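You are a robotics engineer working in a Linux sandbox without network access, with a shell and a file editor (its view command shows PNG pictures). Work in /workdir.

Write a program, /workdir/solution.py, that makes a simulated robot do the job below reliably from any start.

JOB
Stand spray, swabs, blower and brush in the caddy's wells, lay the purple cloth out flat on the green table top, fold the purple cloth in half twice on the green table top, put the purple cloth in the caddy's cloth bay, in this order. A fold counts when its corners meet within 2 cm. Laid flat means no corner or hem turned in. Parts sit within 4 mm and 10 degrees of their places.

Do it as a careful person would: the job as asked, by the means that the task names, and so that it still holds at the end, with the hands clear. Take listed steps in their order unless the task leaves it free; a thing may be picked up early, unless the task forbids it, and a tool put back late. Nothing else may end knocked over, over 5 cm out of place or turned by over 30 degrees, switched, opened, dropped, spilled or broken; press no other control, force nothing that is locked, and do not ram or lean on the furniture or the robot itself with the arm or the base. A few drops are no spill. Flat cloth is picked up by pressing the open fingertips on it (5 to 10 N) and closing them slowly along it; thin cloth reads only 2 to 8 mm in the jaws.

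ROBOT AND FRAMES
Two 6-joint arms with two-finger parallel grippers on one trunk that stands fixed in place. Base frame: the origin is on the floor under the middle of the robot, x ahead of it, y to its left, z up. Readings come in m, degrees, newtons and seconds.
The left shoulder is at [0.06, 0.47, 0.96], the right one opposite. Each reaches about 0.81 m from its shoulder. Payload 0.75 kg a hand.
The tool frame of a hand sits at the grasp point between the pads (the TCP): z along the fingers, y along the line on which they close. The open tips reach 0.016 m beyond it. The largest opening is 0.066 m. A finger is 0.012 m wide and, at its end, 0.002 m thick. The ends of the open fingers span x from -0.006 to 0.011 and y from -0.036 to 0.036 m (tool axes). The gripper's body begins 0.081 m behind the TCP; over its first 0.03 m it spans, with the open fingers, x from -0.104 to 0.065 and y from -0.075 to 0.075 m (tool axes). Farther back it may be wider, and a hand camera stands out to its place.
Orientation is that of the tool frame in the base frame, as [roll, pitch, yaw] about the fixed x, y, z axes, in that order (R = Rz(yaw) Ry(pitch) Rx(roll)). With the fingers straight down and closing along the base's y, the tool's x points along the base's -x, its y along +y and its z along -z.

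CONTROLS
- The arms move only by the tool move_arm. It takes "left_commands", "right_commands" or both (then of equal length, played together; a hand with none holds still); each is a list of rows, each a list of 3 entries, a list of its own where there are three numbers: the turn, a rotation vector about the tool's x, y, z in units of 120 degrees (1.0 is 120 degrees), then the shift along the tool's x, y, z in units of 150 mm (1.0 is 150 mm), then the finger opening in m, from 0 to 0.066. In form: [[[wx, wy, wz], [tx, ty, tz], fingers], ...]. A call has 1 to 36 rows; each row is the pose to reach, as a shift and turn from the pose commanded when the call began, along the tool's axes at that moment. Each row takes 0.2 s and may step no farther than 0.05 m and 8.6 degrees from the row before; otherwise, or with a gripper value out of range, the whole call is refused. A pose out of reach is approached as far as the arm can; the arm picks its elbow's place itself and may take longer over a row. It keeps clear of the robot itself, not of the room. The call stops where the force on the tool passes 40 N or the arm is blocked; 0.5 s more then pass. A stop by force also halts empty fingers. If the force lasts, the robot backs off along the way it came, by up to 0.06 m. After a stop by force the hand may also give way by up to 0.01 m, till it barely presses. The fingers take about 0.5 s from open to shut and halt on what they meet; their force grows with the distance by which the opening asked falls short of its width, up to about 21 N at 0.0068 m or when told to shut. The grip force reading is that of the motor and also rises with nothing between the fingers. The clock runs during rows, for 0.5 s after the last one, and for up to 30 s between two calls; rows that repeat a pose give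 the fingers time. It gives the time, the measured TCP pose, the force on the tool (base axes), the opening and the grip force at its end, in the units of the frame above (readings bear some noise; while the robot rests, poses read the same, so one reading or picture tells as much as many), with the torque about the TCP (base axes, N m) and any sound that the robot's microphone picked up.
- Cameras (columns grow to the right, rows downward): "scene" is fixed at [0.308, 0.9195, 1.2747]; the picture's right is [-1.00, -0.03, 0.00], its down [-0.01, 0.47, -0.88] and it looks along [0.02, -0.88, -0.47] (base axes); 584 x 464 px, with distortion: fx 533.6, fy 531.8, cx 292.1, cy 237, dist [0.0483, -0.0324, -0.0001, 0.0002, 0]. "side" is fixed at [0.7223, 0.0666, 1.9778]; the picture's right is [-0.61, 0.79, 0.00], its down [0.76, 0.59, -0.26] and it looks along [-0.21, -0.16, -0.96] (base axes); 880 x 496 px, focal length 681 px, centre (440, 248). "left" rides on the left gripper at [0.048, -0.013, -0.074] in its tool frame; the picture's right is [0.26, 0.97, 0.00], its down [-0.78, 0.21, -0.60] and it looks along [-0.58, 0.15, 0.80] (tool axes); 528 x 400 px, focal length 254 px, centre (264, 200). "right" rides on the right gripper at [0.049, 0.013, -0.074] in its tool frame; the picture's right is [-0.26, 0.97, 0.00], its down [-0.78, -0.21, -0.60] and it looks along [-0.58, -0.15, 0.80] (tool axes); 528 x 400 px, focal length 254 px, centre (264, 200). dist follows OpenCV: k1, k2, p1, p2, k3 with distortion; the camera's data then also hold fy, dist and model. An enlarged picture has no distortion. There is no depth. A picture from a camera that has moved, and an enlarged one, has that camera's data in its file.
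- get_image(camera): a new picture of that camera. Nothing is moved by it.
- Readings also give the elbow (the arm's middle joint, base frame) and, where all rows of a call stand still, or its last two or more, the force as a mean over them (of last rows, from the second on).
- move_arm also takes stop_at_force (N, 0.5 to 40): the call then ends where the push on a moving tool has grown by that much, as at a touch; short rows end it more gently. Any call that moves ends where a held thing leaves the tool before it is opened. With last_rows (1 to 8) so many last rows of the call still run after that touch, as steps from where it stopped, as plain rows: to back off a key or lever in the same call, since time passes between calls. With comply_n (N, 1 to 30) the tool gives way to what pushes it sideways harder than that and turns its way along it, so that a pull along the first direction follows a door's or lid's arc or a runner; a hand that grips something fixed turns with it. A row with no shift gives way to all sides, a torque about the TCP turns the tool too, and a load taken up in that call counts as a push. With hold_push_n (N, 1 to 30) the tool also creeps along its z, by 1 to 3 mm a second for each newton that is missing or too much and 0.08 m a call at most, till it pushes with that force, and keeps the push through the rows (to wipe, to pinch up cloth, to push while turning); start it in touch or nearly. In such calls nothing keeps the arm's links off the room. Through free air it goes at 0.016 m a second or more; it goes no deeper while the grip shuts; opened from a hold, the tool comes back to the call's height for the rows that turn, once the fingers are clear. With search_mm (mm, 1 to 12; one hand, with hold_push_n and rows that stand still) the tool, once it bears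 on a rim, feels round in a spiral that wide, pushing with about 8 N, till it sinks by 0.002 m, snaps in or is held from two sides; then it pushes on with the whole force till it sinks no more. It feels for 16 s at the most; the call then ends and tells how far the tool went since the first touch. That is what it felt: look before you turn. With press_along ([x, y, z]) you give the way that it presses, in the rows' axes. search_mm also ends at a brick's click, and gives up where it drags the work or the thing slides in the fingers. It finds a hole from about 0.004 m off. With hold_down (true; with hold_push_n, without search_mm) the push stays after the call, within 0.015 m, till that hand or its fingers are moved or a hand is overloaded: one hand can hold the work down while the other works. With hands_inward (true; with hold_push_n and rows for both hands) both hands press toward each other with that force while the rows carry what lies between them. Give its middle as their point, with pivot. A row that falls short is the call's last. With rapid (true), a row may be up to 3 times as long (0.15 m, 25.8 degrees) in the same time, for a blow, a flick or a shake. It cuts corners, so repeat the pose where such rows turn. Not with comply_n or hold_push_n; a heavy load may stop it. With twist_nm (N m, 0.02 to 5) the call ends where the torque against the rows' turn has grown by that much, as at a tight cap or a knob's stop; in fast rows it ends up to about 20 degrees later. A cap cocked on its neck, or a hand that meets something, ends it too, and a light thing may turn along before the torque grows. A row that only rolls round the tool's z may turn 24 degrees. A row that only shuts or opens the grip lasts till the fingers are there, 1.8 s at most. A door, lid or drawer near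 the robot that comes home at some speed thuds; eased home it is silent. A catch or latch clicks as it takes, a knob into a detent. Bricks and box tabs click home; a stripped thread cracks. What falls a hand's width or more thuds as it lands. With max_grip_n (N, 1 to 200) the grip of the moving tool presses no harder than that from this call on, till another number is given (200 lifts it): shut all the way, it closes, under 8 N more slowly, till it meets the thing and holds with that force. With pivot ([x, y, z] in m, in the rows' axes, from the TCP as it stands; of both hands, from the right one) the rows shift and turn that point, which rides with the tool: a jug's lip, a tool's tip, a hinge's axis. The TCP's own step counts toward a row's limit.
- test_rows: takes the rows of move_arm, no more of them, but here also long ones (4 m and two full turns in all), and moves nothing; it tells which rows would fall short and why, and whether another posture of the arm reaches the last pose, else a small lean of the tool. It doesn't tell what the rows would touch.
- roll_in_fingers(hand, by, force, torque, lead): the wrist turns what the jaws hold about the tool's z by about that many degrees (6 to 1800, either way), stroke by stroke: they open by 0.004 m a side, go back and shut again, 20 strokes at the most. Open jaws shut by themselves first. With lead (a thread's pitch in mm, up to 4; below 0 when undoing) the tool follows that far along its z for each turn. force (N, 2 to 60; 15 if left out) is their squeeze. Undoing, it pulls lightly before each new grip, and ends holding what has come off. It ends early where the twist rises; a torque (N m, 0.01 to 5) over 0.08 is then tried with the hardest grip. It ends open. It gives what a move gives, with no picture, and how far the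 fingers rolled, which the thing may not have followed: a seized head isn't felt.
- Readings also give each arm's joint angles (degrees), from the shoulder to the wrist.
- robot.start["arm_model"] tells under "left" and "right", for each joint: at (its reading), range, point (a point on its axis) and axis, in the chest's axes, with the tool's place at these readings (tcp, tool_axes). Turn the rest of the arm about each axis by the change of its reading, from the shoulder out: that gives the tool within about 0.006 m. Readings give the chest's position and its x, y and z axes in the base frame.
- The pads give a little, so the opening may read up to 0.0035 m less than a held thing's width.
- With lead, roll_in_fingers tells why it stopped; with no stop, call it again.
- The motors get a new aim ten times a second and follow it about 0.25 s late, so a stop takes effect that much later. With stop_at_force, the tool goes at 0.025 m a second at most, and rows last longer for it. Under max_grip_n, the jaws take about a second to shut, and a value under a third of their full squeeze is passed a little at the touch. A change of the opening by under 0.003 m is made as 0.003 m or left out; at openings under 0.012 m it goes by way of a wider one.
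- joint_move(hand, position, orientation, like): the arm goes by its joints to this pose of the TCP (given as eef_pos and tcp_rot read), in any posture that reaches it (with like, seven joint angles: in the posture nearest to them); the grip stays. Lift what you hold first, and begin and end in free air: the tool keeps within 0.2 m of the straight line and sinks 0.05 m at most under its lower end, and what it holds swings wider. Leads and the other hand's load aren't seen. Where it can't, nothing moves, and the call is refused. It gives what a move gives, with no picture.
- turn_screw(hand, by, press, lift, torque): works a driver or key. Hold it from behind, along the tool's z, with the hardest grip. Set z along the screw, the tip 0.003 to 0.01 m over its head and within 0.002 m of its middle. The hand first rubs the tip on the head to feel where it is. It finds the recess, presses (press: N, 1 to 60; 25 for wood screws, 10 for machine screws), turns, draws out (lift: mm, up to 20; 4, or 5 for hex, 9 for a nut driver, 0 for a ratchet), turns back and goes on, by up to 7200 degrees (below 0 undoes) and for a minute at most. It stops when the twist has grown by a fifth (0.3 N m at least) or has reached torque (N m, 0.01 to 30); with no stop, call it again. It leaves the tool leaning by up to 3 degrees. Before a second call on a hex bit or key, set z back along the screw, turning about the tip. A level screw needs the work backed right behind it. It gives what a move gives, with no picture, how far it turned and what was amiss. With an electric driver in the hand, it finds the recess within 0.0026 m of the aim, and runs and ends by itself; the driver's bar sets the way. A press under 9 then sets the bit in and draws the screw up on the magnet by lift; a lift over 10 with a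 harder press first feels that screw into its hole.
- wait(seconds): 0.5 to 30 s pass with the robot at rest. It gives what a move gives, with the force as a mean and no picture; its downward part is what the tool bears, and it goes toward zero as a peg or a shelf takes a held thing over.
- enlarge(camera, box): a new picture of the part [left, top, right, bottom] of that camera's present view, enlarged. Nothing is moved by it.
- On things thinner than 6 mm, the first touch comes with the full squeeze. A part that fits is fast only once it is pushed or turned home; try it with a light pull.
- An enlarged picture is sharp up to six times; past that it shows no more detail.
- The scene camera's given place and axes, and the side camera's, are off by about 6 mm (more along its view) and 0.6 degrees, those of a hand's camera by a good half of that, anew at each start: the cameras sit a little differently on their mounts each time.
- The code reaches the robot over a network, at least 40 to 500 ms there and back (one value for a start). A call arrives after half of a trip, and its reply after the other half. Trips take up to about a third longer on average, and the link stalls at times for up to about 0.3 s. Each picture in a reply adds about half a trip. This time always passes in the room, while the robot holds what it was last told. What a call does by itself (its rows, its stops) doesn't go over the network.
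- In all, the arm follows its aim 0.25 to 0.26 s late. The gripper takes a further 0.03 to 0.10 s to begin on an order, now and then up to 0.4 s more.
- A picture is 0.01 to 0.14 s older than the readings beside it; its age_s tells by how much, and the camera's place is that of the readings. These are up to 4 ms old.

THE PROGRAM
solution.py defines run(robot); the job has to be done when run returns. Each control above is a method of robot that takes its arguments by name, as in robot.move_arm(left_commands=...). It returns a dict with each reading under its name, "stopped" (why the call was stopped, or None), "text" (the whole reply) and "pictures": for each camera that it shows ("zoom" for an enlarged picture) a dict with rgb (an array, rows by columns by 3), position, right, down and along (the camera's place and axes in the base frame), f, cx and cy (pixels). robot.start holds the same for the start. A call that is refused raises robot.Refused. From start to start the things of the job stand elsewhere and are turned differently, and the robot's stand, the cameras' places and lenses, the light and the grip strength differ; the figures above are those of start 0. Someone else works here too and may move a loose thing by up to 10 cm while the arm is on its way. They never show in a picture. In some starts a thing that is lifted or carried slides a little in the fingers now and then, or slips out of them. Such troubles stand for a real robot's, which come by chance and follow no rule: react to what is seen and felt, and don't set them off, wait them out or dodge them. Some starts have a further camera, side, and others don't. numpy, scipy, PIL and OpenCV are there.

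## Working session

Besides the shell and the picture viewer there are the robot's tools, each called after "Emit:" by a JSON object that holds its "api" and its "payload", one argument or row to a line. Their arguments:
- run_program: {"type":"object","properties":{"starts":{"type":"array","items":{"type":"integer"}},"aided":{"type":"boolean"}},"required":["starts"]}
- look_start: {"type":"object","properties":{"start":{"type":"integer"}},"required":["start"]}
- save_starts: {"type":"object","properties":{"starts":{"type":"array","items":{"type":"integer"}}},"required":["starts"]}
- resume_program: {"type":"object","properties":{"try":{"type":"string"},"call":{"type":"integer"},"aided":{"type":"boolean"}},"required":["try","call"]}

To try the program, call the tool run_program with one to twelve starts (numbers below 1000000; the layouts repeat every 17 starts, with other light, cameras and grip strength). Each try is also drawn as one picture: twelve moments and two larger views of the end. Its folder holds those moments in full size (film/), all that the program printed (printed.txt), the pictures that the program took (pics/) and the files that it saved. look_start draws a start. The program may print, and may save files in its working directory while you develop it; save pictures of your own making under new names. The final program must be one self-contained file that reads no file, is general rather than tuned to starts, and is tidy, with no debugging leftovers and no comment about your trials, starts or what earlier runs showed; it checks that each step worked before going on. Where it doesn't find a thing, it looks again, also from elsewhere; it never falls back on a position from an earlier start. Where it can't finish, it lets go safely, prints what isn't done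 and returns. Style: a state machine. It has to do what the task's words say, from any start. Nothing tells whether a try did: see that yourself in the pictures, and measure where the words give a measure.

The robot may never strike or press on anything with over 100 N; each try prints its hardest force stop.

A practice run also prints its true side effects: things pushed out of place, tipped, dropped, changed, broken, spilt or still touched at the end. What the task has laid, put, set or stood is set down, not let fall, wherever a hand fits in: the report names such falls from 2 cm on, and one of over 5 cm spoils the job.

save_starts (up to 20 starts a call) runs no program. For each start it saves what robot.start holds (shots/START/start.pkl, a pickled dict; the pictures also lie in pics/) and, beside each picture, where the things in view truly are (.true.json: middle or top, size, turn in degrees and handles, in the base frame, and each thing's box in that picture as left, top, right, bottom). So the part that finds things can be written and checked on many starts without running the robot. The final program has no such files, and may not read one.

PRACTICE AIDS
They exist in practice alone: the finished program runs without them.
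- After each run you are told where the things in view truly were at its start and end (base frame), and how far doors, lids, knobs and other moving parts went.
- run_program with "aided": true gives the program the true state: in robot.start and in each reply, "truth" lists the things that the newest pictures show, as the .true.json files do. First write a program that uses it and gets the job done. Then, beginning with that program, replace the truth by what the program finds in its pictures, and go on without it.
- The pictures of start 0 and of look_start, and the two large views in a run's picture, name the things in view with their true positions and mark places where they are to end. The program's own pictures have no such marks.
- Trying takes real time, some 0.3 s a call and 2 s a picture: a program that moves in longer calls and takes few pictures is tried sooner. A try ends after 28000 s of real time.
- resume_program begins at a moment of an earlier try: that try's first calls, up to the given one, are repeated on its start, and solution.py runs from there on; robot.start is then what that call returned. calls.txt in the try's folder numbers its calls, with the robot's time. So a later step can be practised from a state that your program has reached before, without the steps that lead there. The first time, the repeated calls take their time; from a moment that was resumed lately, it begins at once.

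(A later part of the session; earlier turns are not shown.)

View /workdir/dev/m.png

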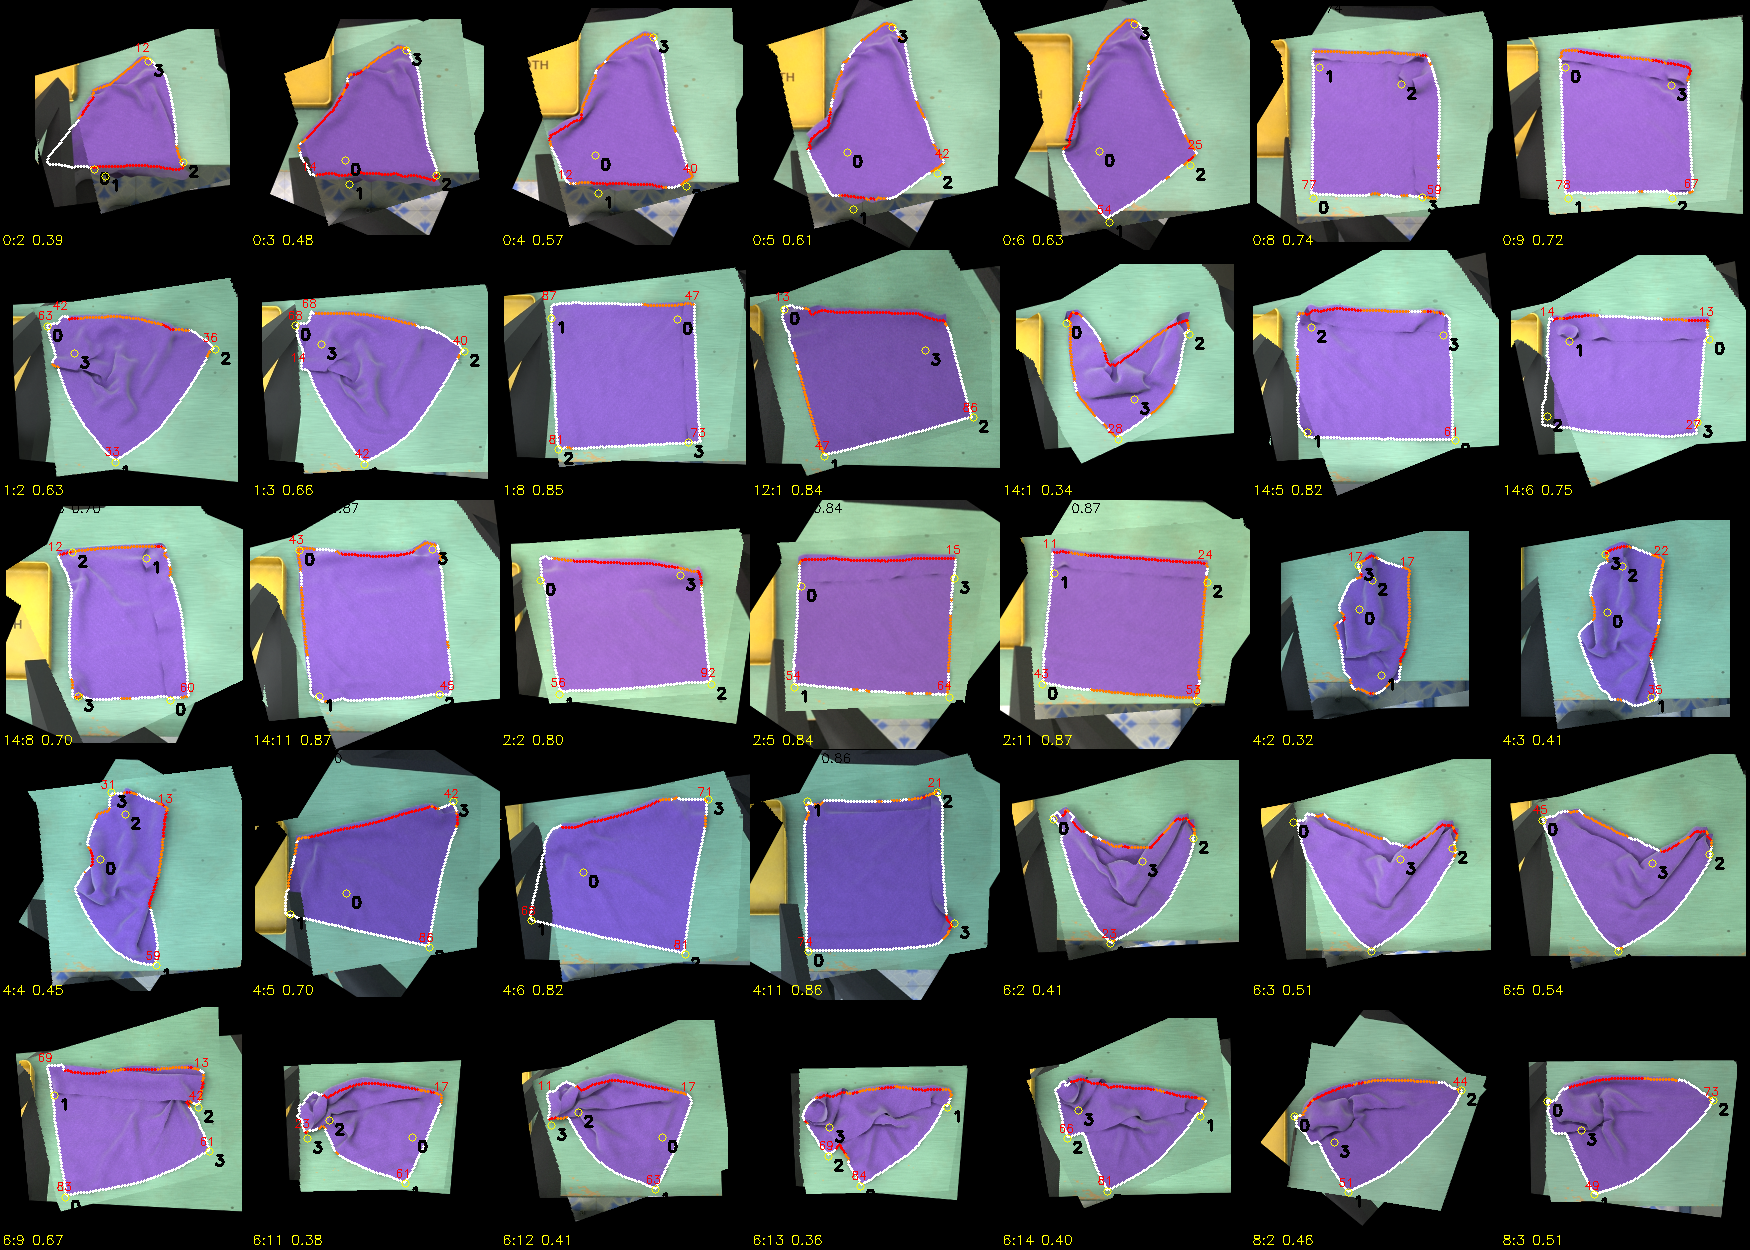

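```bash
cd /workdir && grep -h "laid \(True\|False\)" runs/051_*/log.txt | awk '{print $4}' | sort -n | tr '\n' ' '; echo; grep -h -B3 -A3 "^trouble" runs/051_start{7,14}/log.txt | cut -c1-260 | head -30; grep -h -B3 "^trouble: the cloth was not" runs/051_start{4,6}/log.txt | cut -c1-200; sed -n '/def look(/,/^$/p;/def clear_of/,/^$/p' src/c_survey.py
```

```text
0.000 0.000 0.000 0.000 0.000 0.000 0.000 0.024 0.024 0.024 0.024 0.024 0.024 0.024 0.060 0.060 0.060 0.060 0.060 0.060 0.060 0.060 0.060 0.060 0.072 0.072 0.072 0.072 0.108 0.108 0.108 0.108 0.108 0.108 0.120 0.120 0.120 0.120 0.120 0.120 0.120 0.120 0.120 0.120 0.120 0.132 0.132 0.132 0.132 0.132 0.180 0.180 0.180 0.180 0.180 
next_thing brush call 181 t 301.5 real 9.0
inspect  call 181 t 301.5 real 9.0
   !! move_arm stopped in row 2 (right hand): the arm was blocked (upper arm on something outside); the commanded pose is now []
trouble: the right hand was stopped on its way (stopped in row 2 (right hand): the arm was blocked (upper arm on something outside); the commanded pose is now the measured one)
recover  call 185 t 312.7 real 9.2
inspect  call 185 t 312.7 real 9.2
   scan d000 area 0.20  open 0.21 [[453, -186, 1], [405, -272, 0], [348, -394, 1], [497, -278, 1]]
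--
next_thing brush call 144 t 222.5 real 7.2
inspect  call 144 t 222.5 real 7.2
   !! move_arm stopped in row 23 (right hand): the arm was blocked (upper arm on something outside); the commanded pose is no []
trouble: the right hand was stopped on its way (stopped in row 23 (right hand): the arm was blocked (upper arm on something outside); the commanded pose is now the measured one)
recover  call 146 t 230.2 real 7.3
inspect  call 146 t 230.2 real 7.3
   !! move_arm stopped in row 4 (right hand): the arm was blocked (upper arm on something outside); the commanded pose is now []
trouble: the right hand was stopped on its way (stopped in row 4 (right hand): the arm was blocked (upper arm on something outside); the commanded pose is now the measured one)
recover  call 147 t 231.6 real 7.4
inspect  call 147 t 231.6 real 7.4
   !! move_arm stopped in row 4 (right hand): the arm was blocked (upper arm on something outside); the commanded pose is now []
trouble: the right hand was stopped on its way (stopped in row 4 (right hand): the arm was blocked (upper arm on something outside); the commanded pose is now the measured one)
recover  call 148 t 233.0 real 7.4
inspect  call 148 t 233.0 real 7.4
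   !! move_arm stopped in row 4 (right hand): the arm was blocked; the commanded pose is now the measured one []
trouble: the right hand was stopped on its way (stopped in row 4 (right hand): the arm was blocked; the commanded pose is now the measured one)
recover  call 149 t 234.4 real 7.4
inspect  call 149 t 234.4 real 7.4
   scan d000 area 0.25  open 0.26 [[383, -98, 1], [347, -183, 0], [339, -329, 1], [453, -202, 1]]
   pinch left [ 0.346 -0.031] yaw -57 lean 20 0.0083
   pinch right [ 0.443 -0.101] yaw -4 lean 20 0.002
   !! move_arm stopped in row 5 (left hand): the held thing left the tool; the commanded pose is now the measured one []
trouble: the cloth was not carried to the end (stopped in row 5 (left hand): the held thing left the tool; the commanded pose is now the measured one)
--
   !! move_arm stopped in row 2 (right hand): the held thing left the tool; the commanded pose is now the measured one []
   pinch right [ 0.554 -0.087] yaw 23 lean 10 0.0006
   pinch right [ 0.554 -0.087] yaw 23 lean 10 0.0015
trouble: the cloth was not carried to the end (it slipped out)
    def look(self, hand, around=None):
        """A picture from the hand, enlarged to the given points if there are any."""
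        arm = self.arms[hand]
        box = None
        if around is not None:
            pixels = self.plain[hand].placed(arm.camera(arm.q, arm.read @ arm.mount)).project(around)
            size = np.array(self.plain[hand].rgb.shape[1::-1])
            half = np.clip((np.ptp(pixels, axis=0) / size).max(), 0.2, 1.0) * size / 2
            middle = np.clip((pixels.min(0) + pixels.max(0)) / 2, half, size - half)
            box = np.r_[middle - half, middle + half]
        view = self.rig.look(hand, box)
        view.balance = self.balance[hand]
        if hand in self.fingers:
            fingers = np.uint8(self.fingers[hand])
            if view.width < OPEN - 0.003:
                cv2.fillConvexPoly(fingers, cv2.convexHull(cv2.findNonZero(fingers)), 1)
            scale = view.f / self.plain[hand].f
            shift = view.centre - scale * self.plain[hand].centre
            view.hidden = cv2.warpAffine(fingers, np.c_[scale * np.eye(2), shift],
                                         view.rgb.shape[1::-1], flags=cv2.INTER_NEAREST) > 0
        return view

    def clear_of_walls(self, pose, gap=0.015):
        body = pose.point(HAND_BODY)
        if self.table is None:
            return body[:, 0].max() < self.caddy.pose.p[0] + 0.22
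        return body[:, 0].max() < self.table.high[0] - gap and body[:, 1].min() > self.table.low[1] + gap

    def clear_of_stand(self, pose, opening, gap=0.01):
        body = pose.point(hand_skin(opening))
        return bool(np.all((body[:, 0] > self.STAND_X + gap) | (body[:, 2] > self.STAND_Z + gap)))
```

```bash
cd /workdir && wc -l src/*.py && cat src/g_spread.py
```

```text
   432 src/a_core.py
   226 src/b_caddy.py
   276 src/b_things.py
   185 src/c_survey.py
   360 src/d_stock.py
   128 src/dev.py
   242 src/e_clothsight.py
   351 src/f_cloth.py
   209 src/g_spread.py
   192 src/h_fold.py
   157 src/z_job.py
  2758 total
# ------------------------------------------------------------------ laying the cloth out flat

class Spreader:
    """Opens the cloth: hangs it from two corners and draws it onto the table over the near edge."""

    def __init__(self, hands):
        self.hands, self.site, self.arms = hands, hands.site, hands.arms
        self.smoothed = []      # the corners that were smoothed since the cloth was laid: (place, what it lacked)
        self.tried = []         # the pairs of places at which the cloth could not be lifted

    @property
    def edge(self):
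        return self.site.table.low[0] + 0.007

    @property
    def brink(self):
        """The x at which the cloth hangs before it is drawn onto the table."""
        return max(self.edge - 0.06, Site.STAND_X + 0.022)

    @property
    def wall(self):
        """The y at which the caddy begins."""
        return self.site.caddy.pose.point(np.r_[Caddy.HALF, 0] * [[1, -1, 0], [-1, -1, 0]])[:, 1].min()

    @property
    def lane(self):
        """The y along which the left hand draws the cloth, past the caddy."""
        return self.wall - 0.046

    def choose_pairs(self, cloth):
        """Pairs of points of the outline, for the left and the right hand; the likeliest ends of one hem first."""
        points = [corner for corner in cloth.corners if corner.quality > 0.1]
        for way in range(0, 360, 20):
            corner = cloth.extreme(direction(way))
            if all(norm(corner.tip - other.tip) > 0.02 for other in points):
                points.append(corner)
        hull = cloth.outline[::10]
        longest = np.linalg.norm(hull[:, None] - hull, axis=2).max()
        shoulder, options = self.arms["left"].shoulder[:2], []
        for left, right in itertools.permutations(points, 2):
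            length, line = norm(left.tip - right.tip), heading(right.tip - left.tip)
            if not 0.085 < length < CLOTH_SIDE + 0.04 or abs(wrap(line + 65)) > 105:
                continue
            between = min(cloth.stretch_between(left.tip, right.tip), cloth.stretch_between(right.tip, left.tip), key=len)
            hem = np.sum(cloth.blur[between] < 0.003) * 0.001 if len(between) < 350 else 0.0
            score = 1.5 * (left.quality + right.quality) + (hem / CLOTH_SIDE) ** 2 + 3 * min(length, 0.15)
            score += sum(norm(corner.tip - cloth.middle) for corner in (left, right)) / longest
            score -= 2.5 * (length > 0.82 * longest and hem < 0.7 * length)
            score -= 0.8 * ((cloth.middle - left.tip) @ direction(line + 90) > 0)
            score -= 4 * max(norm(left.tip - shoulder) - 0.66, 0)
            score -= 2 * sum(norm(left.tip - a) + norm(right.tip - b) < 0.04 for a, b in self.tried)
            options.append((score, left, right))
        return [option[1:] for option in sorted(options, key=lambda option: -option[0])]

    def plan_pinches(self, left, right):
        """For each hand a pose to take its corner in, and how it turns to bring the hem in line; or None."""
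        line, choices = unit(right.tip - left.tip), []
        for hand, corner in zip(HANDS, (left, right)):
            hem = max((side * hem for hem in corner.hems for side in (-1, 1)), key=lambda hem: hem @ line)
            way = heading(hem if corner.quality > 0.3 else line)
            by = wrap(-90 - way)
            options = itertools.islice(self.hands.pinches(hand, corner, way, 45), 24)
            turns = ((cost, pose, self.turn_for(hand, pose, by)) for cost, pose in options)
            choices.append([option for option in turns if option[2] is not None])
        pairs = sorted(itertools.product(*choices), key=lambda pair: pair[0][0] + pair[1][0])
        return next(((a[1:], b[1:]) for a, b in pairs[:150] if self.hands.apart(a[1].shifted(0.04 * UP), b[1])), None)

    def turn_for(self, hand, pose, by):
        """The turn of about `by` that the wrist can make on the way to where the cloth is laid, or None."""
        arm, yaw = self.arms[hand], lean_and_yaw(pose.R)[1]
        yaw = arm.bearing(pose.tip) + wrap(yaw - arm.bearing(pose.tip))
        end = np.clip(yaw + by, *((-84, -40) if hand == "left" else (-110, 130)))
        return end - yaw if abs(end - yaw - by) < 50 else None

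    def shift_for(self, cloth, places):
        """The slide that keeps the cloth on the free table and brings two of its places within the hands' reach."""
        shifts = np.stack(np.meshgrid(*[np.arange(-0.4, 0.4, 0.005)] * 2), -1).reshape(-1, 2)
        low, high = cloth.outline.min(0) + shifts, cloth.outline.max(0) + shifts
        cost = 0.05 * np.linalg.norm(shifts, axis=1)
        cost += 10 * (np.maximum(max(self.edge, Site.STAND_X + 0.03) + 0.012 - low[:, 0], 0)
                      + np.maximum(high[:, 1] - self.lane - 0.015, 0))
        for hand, place in zip(HANDS, places):
            cost += 10 * np.maximum(np.linalg.norm(place + shifts - self.arms[hand].shoulder[:2], axis=1) - 0.56, 0) ** 2
        return shifts[cost.argmin()]

    def shift(self, cloth, by):
        """Slides the whole cloth, by a spot ahead of its middle."""
        ahead = 0.55 * ((cloth.outline - cloth.middle) @ unit(by)).max()
        self.hands.drag(cloth.inside(cloth.middle + ahead * unit(by), 0.025), by)

    def hang(self, corners, plan):
        """Lifts the cloth by two corners and stretches it. Returns the hands' axes and their distance."""
        hands = self.hands
        hands.make_way()
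        for hand, corner, (pose, _) in zip(HANDS, corners, plan):
            hands.pinch(hand, pose, corner.inward)
        a, b = (self.arms[hand].pose.tip[:2] for hand in HANDS)
        goal, by, way = np.array([self.edge + 0.1, self.lane]), wrap(-90 - heading(b - a)), []
        for share, height in ((0.05, 0.1), (0.3, 0.2), (0.65, 0.29), (1, 0.34)):
            tip = at(a + share * (goal - a), TABLE_Z + height)
            line = at(direction(heading(b - a) + share * by), 0) * min(norm(b - a), 0.26)
            axes = [spin(share * own) @ steeper(pose.R, 45 - 25 * share) for pose, own in plan]
            way.append(hands.both_aloft((tip, tip + line), axes))
        hands.together(way)
        return axes, hands.stretch() - 0.004

    def lay(self, axes, span, overturned):
        """Draws the hanging cloth onto the table, away from the robot; the table's edge opens what is curled under."""
        hands, edge, brink = self.hands, self.edge, self.brink
        if brink < edge:
            way, far = [(brink, 0.34), (brink, 0.2), (brink, 0.06), (edge + 0.02, 0.04), (edge + 0.1, 0.03)], edge + 0.3
        else:
            way = [(brink + x, height) for x, height in ((0, 0.34), (0, 0.3), (0.05, 0.22), (0.13, 0.13), (0.22, 0.05))]
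            far = brink + 0.29

        def places(x):
            return [np.array([x, self.lane - aside]) for aside in (0, span)]

        for x in np.arange(far, way[-1][0], -0.012):
            level = [hands.level_like(hand, [place, place + (0.02, 0)], R) for hand, place, R in zip(HANDS, places(x), axes)]
            if all(R is not None for R in level):
                end = [tip_pose(at(place, TABLE_Z + 0.012), R) for place, R in zip(places(x), level)]
                break
        else:
            x, overturned = way[-1][0] + 0.04, True
            end = hands.both_aloft([at(place, TABLE_Z + 0.016) for place in places(x)], axes)
        DEV.snap("hang", "scene")  # DEV
        hands.together([hands.both_aloft([at(place, TABLE_Z + height) for place in places(mark)], axes)
                        for mark, height in way] + [[pose.shifted(0.012 * UP) for pose in end], end])
        DEV.snap("laid"); DEV.show("   laid", overturned, "short %.3f" % (far - x), "t", DEV.time)  # DEV

        def let_go(hand):
            return hands.release(hand) if overturned else hands.unpinch(hand, (-1, 0))

        # The left arm may be too short to draw all of the cloth onto the table; then the right does the rest.
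        let_go("right")
        middle, rest = np.mean(places(x - 0.02), 0), np.array([far - x, 0])
        R = hands.level("right", [middle, middle + rest], 0, 15, 30) if far - x > 0.01 else None
        if R is not None:
            hands.touch("right", tip_pose(at(middle, TABLE_Z), R), hands.GAP, 3)
        let_go("left")
        if R is not None:
            hands.slide("right", rest)
        hands.middle = np.mean(places(far - 0.13), 0)

    def open_out(self, cloth):
        """One step toward an open cloth: slides it within reach, or hangs and lays it."""
        over = self.edge + 0.004 - cloth.outline[:, 0].min()
        if over > 0:
            self.shift(cloth, np.array([min(over + 0.03, 0.1), 0]))
            return
        for left, right in self.choose_pairs(cloth)[:8]:
            plan = self.plan_pinches(left, right)
            DEV.show("   pair", DEV.which(self.site, left), DEV.which(self.site, right), plan is not None)  # DEV
            if plan:
                overturned = (cloth.middle - left.tip) @ direction(heading(right.tip - left.tip) + 90) > 0
                self.tried.append((left.tip, right.tip))
                self.lay(*self.hang((left, right), plan), overturned)
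                self.tried, self.smoothed = [], []
                return
            by = self.shift_for(cloth, (left.tip, right.tip))
            if norm(by) > 0.025:
                DEV.show("   shift", by)  # DEV
                self.shift(cloth, by)
                return
        raise Trouble("no two corners of the cloth can be taken")

    def rough_corners(self, sheet):
        """The corners that are turned in or stand up, and that smoothing has not yet failed to help."""
        rough = []
        for k, tip in enumerate(sheet.corners if sheet.open else []):
            before = [lack for way, lack in self.smoothed if way @ unit(tip - sheet.middle) > 0.8]
            helped = not before or len(before) < 3 and sheet.lacks[k] < before[-1] - 0.004
            if helped and (sheet.lacks[k] > 0.0065 or sheet.raised[k] > 0.004):
                rough.append(k)
        return rough

    def smooth(self, cloth, sheet):
        """Sweeps the rough corners outward, from behind where their tips lie if they are turned in."""
        done, corners = False, self.rough_corners(sheet)
        for k in corners:
            out, first = unit(sheet.corners[k] - sheet.middle), max(2 * sheet.lacks[k] + 0.018, 0.045)
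            if self.hands.smooth(sheet.corners[k] - first * out, out):
                DEV.show("   smoothed", k, "%.3f" % first)  # DEV
                if first > 0.062:
                    self.hands.smooth(sheet.corners[k] - 0.048 * out, out)
                self.smoothed.append((out, sheet.lacks[k]))
                done = True
        if not done and sheet.outline[:, 1].max() > self.wall - 0.09:
            self.shift(cloth, np.array([0, self.wall - 0.11 - sheet.outline[:, 1].max()]))
        elif not done:
            self.smoothed += [(unit(sheet.corners[k] - sheet.middle), 0.0) for k in corners]

    def put_down(self):
        """Lets go of the cloth, wherever the hands are; a hand that holds it aloft first lays it on the table."""
        hands = self.hands
        aloft = [hand for hand, arm in self.arms.items()
                 if hands.holds(hand) and (arm.pose.tip[2] > TABLE_Z + 0.06 or arm.pose.tip[0] < self.edge + 0.08)]
        for hand, arm in self.arms.items():
            arm.aim = arm.read
            if hand not in aloft[-1:] and (arm.opening < 0.02 or arm.pose.tip[2] < TABLE_Z + 0.1):
                hands.release(hand)
        for hand in aloft[-1:]:
            pose, y = self.arms[hand].pose, self.lane - (0.05 if hand == "left" else 0.15)
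            self.site.use(hand)
            way = ((pose.tip, 0.34), ((self.edge + 0.06, y), 0.34), ((self.edge + 0.16, y), 0.12), ((self.edge + 0.22, y), 0.025))
            self.site.move(hand, *[hands.aloft(hand, at(place, TABLE_Z + height), steeper(pose.R, 10)) for place, height in way])
            hands.release(hand)
            hands.middle = np.array([self.edge + 0.15, y])
```

```bash
cd /workdir && cat src/f_cloth.py
```

```text
# ------------------------------------------------------------------ handling the cloth

class ClothHands:
    """What the hands can do with cloth: look at it, pinch, drag, smooth and carry it."""

    GAP = 0.04      # the opening with which cloth is pinched
    PUSH = 8        # how hard the fingertips press on it
    LEANS = (0, 10, -10, 20, -20, 30, -30, 37, 43)
    WAYS = np.array([unit(at(direction(a), z)) for a in range(0, 360, 15) for z in (-0.7, 0.0, 0.7)])

    def __init__(self, site):
        self.site, self.rig, self.arms = site, site.rig, site.arms
        self.middle = None      # where the cloth was last

    # ---- looking

    def overhead(self, hand, target, aside, height):
        """A pose from which the hand's camera looks down on the target between the open fingers."""
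        arm = self.arms[hand]
        line = arm.mount.R @ unit([0, 0.2, 1])
        for h in np.arange(height, 0.2, -0.04):
            eye = at(target + aside * h, TABLE_Z + h)
            for yaw in (150, 120, 90, -90, -120, -150, 0):
                R = hand_axes(arm.bearing(eye) + yaw)
                R = swing(R @ line, at(target, TABLE_Z) - eye) @ R
                pose = Pose(eye - R @ arm.mount.p, R)
                if self.site.allows(hand, pose):
                    return pose
        return None

    def locate(self, hand):
        """A rough footprint from one picture: from over the cloth's last place, else from anywhere."""
        table = self.site.table
        centre = (table.low + table.high) / 2
        places = [centre + (0, dy) for dy in (-0.14, -0.32, 0.05, 0.25)]
        for place in places if self.middle is None else [self.middle] + places:
            for _ in range(3):
                pose = self.overhead(hand, place, np.array([-0.35, 0.0]), 0.5)
                if pose is None:
                    break
                self.site.travel(hand, pose, opening=OPEN)
                rough = Footprint([self.site.look(hand)], place, 0.42, cell=0.003)
                if not rough.found:
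                    break
                if norm(rough.middle - place) < 0.07:
                    return rough
                place = rough.middle
        raise Trouble("the cloth is not to be seen")

    def scan(self, flat=False, hand="right", z=CLOTH_Z):
        """The cloth's footprint, from three sides."""
        self.site.use(hand)
        rough = self.locate(hand)
        rim = rough.outline[::20] + 0.025 * rough.normals[::20]
        rim = np.c_[rim, np.full(len(rim), CLOTH_Z)]
        reach = np.linalg.norm(rim[:, :2] - rough.middle, axis=1).max()
        views = [self.site.look(hand, rim)]
        for side in (300, 60):
            pose = self.overhead(hand, rough.middle, 0.27 * direction(side) - (0.06, 0), np.clip(2.2 * reach, 0.36, 0.5))
            if pose:
                self.site.travel(hand, pose)
                views.append(self.site.look(hand, rim))
        cloth = Footprint(views, rough.middle, reach + 0.02, z=z)
        if not cloth.found:
            raise Trouble("the cloth is not to be seen")
        if flat or cloth.area > 0.6 * CLOTH_SIDE ** 2:
            cloth = Footprint(cloth.registered_views(), rough.middle, reach + 0.02, z=z)
        DEV.scanned(self.site, cloth, views)  # DEV
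        self.middle = cloth.middle
        return cloth

    # ---- poses

    def clear(self, pose, opening):
        """Whether the hand keeps off the caddy and the things, and its body off the table."""
        skin = hand_skin(opening)
        points, body = pose.point(skin), skin[:, 2] < -0.05
        solids = [self.site.caddy, *self.site.things.values()]
        return (points[body, 2].min() > TABLE_Z + 0.012 and all(solid.gap(points[body]) > 0.008 for solid in solids)
                and all(solid.gap(points) > 0.003 for solid in solids))

    def apart(self, *poses):
        """Whether the two hands, in these poses, keep off each other and off each other's forearm."""
        skins = [pose.point(hand_skin(self.GAP)) for pose in poses]
        if ((skins[1] @ self.WAYS.T).min(0) - (skins[0] @ self.WAYS.T).max(0)).max() < 0.012:
            return False
        for arm, pose, skin in zip(self.arms.values(), poses, skins[::-1]):
            q = arm.solve(pose)
            joints = arm.chain(arm.q if q is None else q)[1]
            if np.linalg.norm(np.linspace(joints[2], joints[4], 12)[:, None] - skin, axis=2).min() < 0.06:
                return False
        return True

    def can_press(self, hand, places, axes, gap=GAP):
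        """Whether both fingertips can be pressed on the table at all of these places."""
        poses = [tip_pose(at(place, TABLE_Z + 0.005), axes) for place in places]
        return all(self.site.table.inset(pose.tip + np.outer((-gap, gap), axes[:, 1]) / 2).min() > 0.008
                   and self.clear(pose, gap)
                   and self.site.allows(hand, pose.shifted(-0.013 * UP), pose.shifted(0.04 * UP), opening=gap, margin=1.5)
                   for pose in poses)

    def levels(self, hand, places, yaw, gap=GAP):
        """The axes of this yaw with which the hand can press on the places, the steepest first."""
        return (R for R in (hand_axes(yaw, lean) for lean in self.LEANS) if self.can_press(hand, places, R, gap))

    def level(self, hand, places, *yaws, gap=GAP):
        """The first of the `levels` for any of these yaws, or None."""
        return next((R for yaw in yaws for R in self.levels(hand, places, yaw, gap)), None)

    def level_like(self, hand, places, axes, gap=GAP):
        """The axes nearest to the given ones with which the hand can press on the places, or None."""
        yaw = lean_and_yaw(axes)[1]
        options = [hand_axes(yaw + by, lean) for by in (-24, -12, 0, 12, 24) for lean in self.LEANS]
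        options.sort(key=lambda R: norm(R[:, 2] - axes[:, 2]) ** 2 + 3 * norm(R[:, 1] - axes[:, 1]) ** 2)
        return next((R for R in options if self.can_press(hand, places, R, gap)), None)

    def aloft(self, hand, tip, axes):
        """The pose with the shut fingers at a point, leaning from these axes and raised no more than is needed."""
        arm = self.arms[hand]
        way = at(direction(arm.bearing(tip) - 90), 0)
        leaning = [turn(np.radians(lean) * way) @ axes for lean in sorted(range(-32, 81, 4), key=abs)]
        leaning = [R for R in leaning if R[2, 2] < -0.15]
        poses = (tip_pose(tip + by * UP, R) for by in np.arange(0, 0.06, 0.006) for R in leaning)
        pose = next((pose for pose in poses if arm.spans(pose) and self.clear(pose, 0.0)
                     and self.site.allows(hand, pose, opening=0.0, margin=1.5)), None)
        return pose or arm.drawn_in(tip_pose(tip + max(TABLE_Z + 0.12 - tip[2], 0) * UP, leaning[-1]))

    def both_aloft(self, tips, axes):
        way = at(direction(heading(tips[1] - tips[0]) - 90), 0)
        for tilt in np.radians(np.arange(0, 41, 5)):
            poses = [self.aloft(hand, tip, turn(side * tilt * way) @ R)
                     for hand, tip, R, side in zip(HANDS, tips, axes, (1, -1))]
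            if self.apart(*poses):
                break
        return poses

    def pinches(self, hand, corner, yaw, leeway=90):
        """Ways to pinch a corner with about this yaw or its opposite, the best first: (cost, pose on the table)."""
        options = []
        for d in range(-180, 180, 15):
            x, y = direction(yaw + d), direction(yaw + d + 90)
            place = corner.tip + sum(hem * (0.005 + (self.GAP / 2 + 0.002) * abs(y @ hem) + 0.006 * abs(x @ hem))
                                     for hem in corner.hems)
            wrist = wrap(yaw + d - self.arms[hand].bearing(place))
            if abs(wrap(d, 180)) <= leeway:
                options.append(((wrap(d, 180) / 25) ** 2 + (wrist / 120) ** 2, yaw + d, place))
        for cost, way, place in sorted(options, key=lambda option: option[0]):
            for R in self.levels(hand, [place], way):
                yield cost + (1 - R[2, 2] ** 2) * 2, tip_pose(at(place, TABLE_Z), R)

    # ---- one hand

    def giving(self, hand):
        """The way in which the arm gives when the table pushes its fingers up. Pressed against it, they do not slide."""
        reach = self.arms[hand].pose.tip - self.arms[hand].shoulder
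        return unit(UP + at(unit(reach[:2]), 0) * min(1.25 * -reach[2] / norm(reach[:2]), 0.6))

    def bear(self, hand, rows, push):
        along = -self.giving(hand) @ self.arms[hand].aim.R
        return self.rig.send({hand: rows}, hold_push_n=push, press_along=along.tolist())

    def pressing(self, hand, rows, push):
        """Plays rows of (level shift, opening) while the fingertips press on the table."""
        start = self.arms[hand].aim
        for _ in range(4):
            start = Pose(at(start.p, self.arms[hand].aim.p[2]), start.R)
            stopped = self.bear(hand, [(start.shifted(at(shift, 0)), opening) for shift, opening in rows], push)
            if not stopped:
                return
            # Cloth that shifts under the fingertips can end the call as a lost load would.
            row = re.search(r"row (\d+).*left the tool", stopped)
            if row is None:
                break
            rows = rows[min(int(row[1]), len(rows)) - 1:]
        raise Trouble(f"the {hand} hand was stopped on the cloth ({stopped})")

    def touch(self, hand, pose, opening, push, within=0.004):
        """Comes down on a pose on the table, anew if it would miss it along the jaws, and presses."""
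        arm = self.arms[hand]
        self.site.travel(hand, pose.shifted(0.05 * UP), opening=opening, height=TABLE_Z + 0.1)
        low = pose.shifted((0.003 + 0.008 * norm(pose.R[:2, 2])) * UP + 0.004 * self.giving(hand))
        arm.aim = arm.read
        self.site.move(hand, low, step=0.02)
        for _ in range(3):
            miss = low.tip - arm.pose.tip
            DEV.show("      miss", hand, (miss * 1e3).round(1), "%.3f" % (arm.pose.R[2, 1] - pose.R[2, 1])) if within < .003 else 0  # DEV
            if abs(miss @ pose.R[:, 1]) < within and norm(miss) < 0.005:
                break
            aimed = self.rig.aimed(hand)
            again = tip_pose(aimed.tip + miss, low.R @ arm.pose.R.T @ aimed.R)
            self.site.move(hand, arm.drawn_in(again.shifted(0.035 * UP)), again, step=0.02)
        self.pressing(hand, [((0, 0), opening)] * 6, push)

    def even_out(self, hand, slope, push):
        """Rocks the pressing hand until the line of its fingertips has this slope, so that both bear alike."""
        arm = self.arms[hand]
        for _ in range(4):
            jaw = arm.pose.R[:, 1]
            if abs(jaw[2] - slope) < 0.004:
                break
            rocked = tip_pose(arm.aim.tip, turn((slope - jaw[2]) * unit(np.cross(jaw, UP))) @ arm.aim.R)
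            self.bear(hand, [(rocked, arm.opening)] * 2, push)

    def rise(self, by, *hands):
        ways = {}
        for hand in hands:
            arm = self.arms[hand]
            relieved = self.rig.aimed(hand).shifted((0.02 if arm.pressed else 0.0) * self.giving(hand))
            ways[hand] = [arm.drawn_in(relieved), arm.drawn_in(relieved.shifted(by * UP))]
        self.rig.follow(ways, 0.025)
        for arm in map(self.arms.get, hands):
            arm.aim = arm.read

    def hover(self, *hands):
        """Raises pressing hands until their fingertips are just clear of the cloth."""
        starts = {hand: self.arms[hand].pose.tip for hand in hands}
        for by in [0.012] + [0.004] * 8:
            low = [hand for hand in hands if self.arms[hand].pose.tip[2] < starts[hand][2] + 0.0015]
            if not low:
                break
            self.rig.follow({hand: [self.rig.aimed(hand).shifted(by * self.giving(hand))] for hand in low})
            DEV.show("      hover", *[((self.arms[hand].pose.tip - starts[hand]) * 1e3).round(1) for hand in hands])  # DEV

    def holds(self, hand):
        return self.arms[hand].opening == 0 and self.arms[hand].width > 0.0012

    def pinch(self, hand, pose, inward, gap=GAP, push=8):
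        """Pinches up the cloth at a pose on the table; if that fails, a little farther in."""
        for deeper in (0.0, 0.004, 0.012):
            self.touch(hand, pose.shifted(at(deeper * inward, 0)), gap, push)
            self.pressing(hand, [((0, 0), opening) for opening in np.linspace(gap, 0, round(gap / 0.013) + 1)[1:]], push)
            self.rise(0.02, hand)
            DEV.show("   pinch", hand, pose.tip[:2].round(3), "yaw %.0f lean %.0f" % (lean_and_yaw(pose.R)[1], np.degrees(norm(lean_and_yaw(pose.R)[0]))), self.arms[hand].width)  # DEV
            if self.holds(hand):
                return
        raise Trouble(f"the {hand} hand got no hold of the cloth")

    def unpinch(self, hand, still=(0, 0), gap=GAP):
        """Lets go while pressing, which spreads the pleat again. The jaw toward `still` stays in place."""
        jaw = self.arms[hand].pose.R[:2, 1]
        away = -jaw * np.clip(2 * jaw @ still, -1, 1)
        self.pressing(hand, [((0, 0), 0.0)] * 6, 6)
        self.pressing(hand, [(away * w / 2, w) for w in np.minimum(np.arange(0.014, gap + 0.02, 0.01), gap + 0.004)], 6)
        self.rise(0.05, hand)

    def release(self, *hands):
        """Opens the fingers just a little, so that they push no cloth aside, and raises them."""
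        self.rig.set_fingers(dict.fromkeys(hands, 0.02), rows=2)
        self.rise(0.08, *hands)

    def pressable(self, places, yaws, gap):
        """A hand that can press on these places, and its axes; the right one if it can."""
        for hand in HANDS[::-1]:
            ordered = sorted(yaws, key=lambda yaw: abs(wrap(yaw - self.arms[hand].bearing(places[0]))))
            R = self.level(hand, places, *ordered, gap=gap)
            if R is not None:
                return hand, R
        return None

    def slide(self, hand, by):
        """Slides the cloth on which the hand presses, and lifts the hand."""
        arm = self.arms[hand]
        goal = arm.pose.tip[:2] + by
        for _ in range(2):
            rest = goal - arm.pose.tip[:2]
            count = min(int(norm(rest) / 0.012) + 1, 36)
            if norm(rest) > 0.004:
                self.pressing(hand, [(rest * (i + 1) / count, arm.opening) for i in range(count)], 3)
        self.rise(0.04, hand)

    def drag(self, start, by):
        """Presses on a spot of the cloth and slides it over the table, as far as one hand gets."""
        for share in (1, 0.7, 0.4):
            found = self.pressable([start, start + share * by], range(0, 360, 30), self.GAP)
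            if found:
                self.site.use(found[0])
                self.touch(found[0], tip_pose(at(start, TABLE_Z), found[1]), self.GAP, 3)
                self.slide(found[0], share * by)
                self.middle = self.middle + share * by
                return
        raise Trouble("no hand gets to that part of the cloth")

    def smooth(self, place, outward):
        """One fingertip pins the cloth at a place while the other sweeps outward just over it. Returns whether it could."""
        for way in heading(outward) + np.array([0, 20, -20, 40, -40]):
            out = direction(way)
            found = self.pressable([place + OPEN / 2 * out], (way + 90, way - 90), OPEN)
            if found and self.can_press(found[0], [place], found[1], 0.0):
                hand, R = found[0], turn(np.radians(3) * np.cross(at(out, 0), UP)) @ found[1]
                self.site.use(hand)
                self.touch(hand, tip_pose(at(place, TABLE_Z), R), 0.0, 4)
                self.pressing(hand, [(out * w / 2, w) for w in np.r_[np.linspace(0, OPEN, 9)[1:], OPEN]], 4)
                self.rise(0.04, hand)
                return True
        return False

    # ---- both hands

    def together(self, pairs, step=0.03, **options):
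        """Takes both hands, with the cloth, through pairs of poses."""
        stopped = self.rig.follow({hand: [pair[i] for pair in pairs] for i, hand in enumerate(HANDS)}, step, **options)
        if stopped or not all(map(self.holds, HANDS)):
            raise Trouble(f"the cloth was not carried to the end ({stopped or 'it slipped out'})")

    def make_way(self):
        """Takes the right hand to where it waits for the left one to take hold."""
        tip = at((self.site.table.low[0] + 0.13, self.site.caddy.pose.p[1] - 0.55), TABLE_Z + 0.25)
        self.site.travel("right", self.aloft("right", tip, hand_axes(0)))

    def gather(self, width):
        """Narrows both pressing hands to a width, and presses anew whenever that is cut short."""
        for _ in range(4):
            rows = round((max(arm.opening for arm in self.arms.values()) - width) / 0.007)
            if rows < 1 or not self.rig.set_fingers(dict.fromkeys(HANDS, width), rows=rows):
                return
            DEV.show("        cut short at", [a.width for a in self.arms.values()], [a.force for a in self.arms.values()])  # DEV
            for hand, arm in self.arms.items():
                self.pressing(hand, [((0, 0), max(arm.width, width))] * 6, self.PUSH)

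    def pinch_ridge(self, poses, gap, within=0.002):
        """Both hands pinch at once, which raises a straight ridge between them. They shut just clear of the table."""
        self.make_way()
        for hand, pose in zip(HANDS, poses):
            self.touch(hand, pose, gap, self.PUSH, within)
            self.even_out(hand, pose.R[2, 1], self.PUSH)
        DEV.show("   ridge", *[(((a.pose.tip - p.tip) * 1e3).round(1), "yaw %.0f lean %.0f slope %.3f" % (lean_and_yaw(p.R)[1], np.degrees(norm(lean_and_yaw(p.R)[0])), a.pose.R[2, 1]), a.force) for a, p in zip(self.arms.values(), poses)])  # DEV
        self.gather(0.015)
        DEV.snap("ridge")  # DEV
        self.hover(*HANDS)
        DEV.show("        ", *[(((a.pose.tip - p.tip) * 1e3).round(1), a.width, a.force) for a, p in zip(self.arms.values(), poses)])  # DEV
        self.rig.set_fingers(dict.fromkeys(HANDS, 0.0), rows=2)
        DEV.show("        ", *[(((a.pose.tip - p.tip) * 1e3).round(1), a.width, a.force) for a, p in zip(self.arms.values(), poses)]); DEV.snap("ridge")  # DEV
        self.rise(0.02, *HANDS)
        if not all(map(self.holds, HANDS)):
            raise Trouble("a hand got no hold of the cloth")

    def span(self):
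        return norm(self.arms["left"].pose.tip - self.arms["right"].pose.tip)

    def stretch(self):
        """Draws the right hand away from the left until the cloth between them is taut. Returns their distance."""
        arm = self.arms["right"]
        for _ in range(7):
            was, away = self.span(), unit(arm.pose.tip - self.arms["left"].pose.tip)
            self.rig.send({"right": [(arm.aim, 0.0)] * 14}, hold_push_n=2, press_along=(away @ arm.aim.R).tolist())
            if self.span() < was + 0.02:
                break
        DEV.show("   stretch %.3f %.3f" % (was, self.span()))  # DEV
        for arm in self.arms.values():
            arm.aim = arm.read
        return self.span()
```

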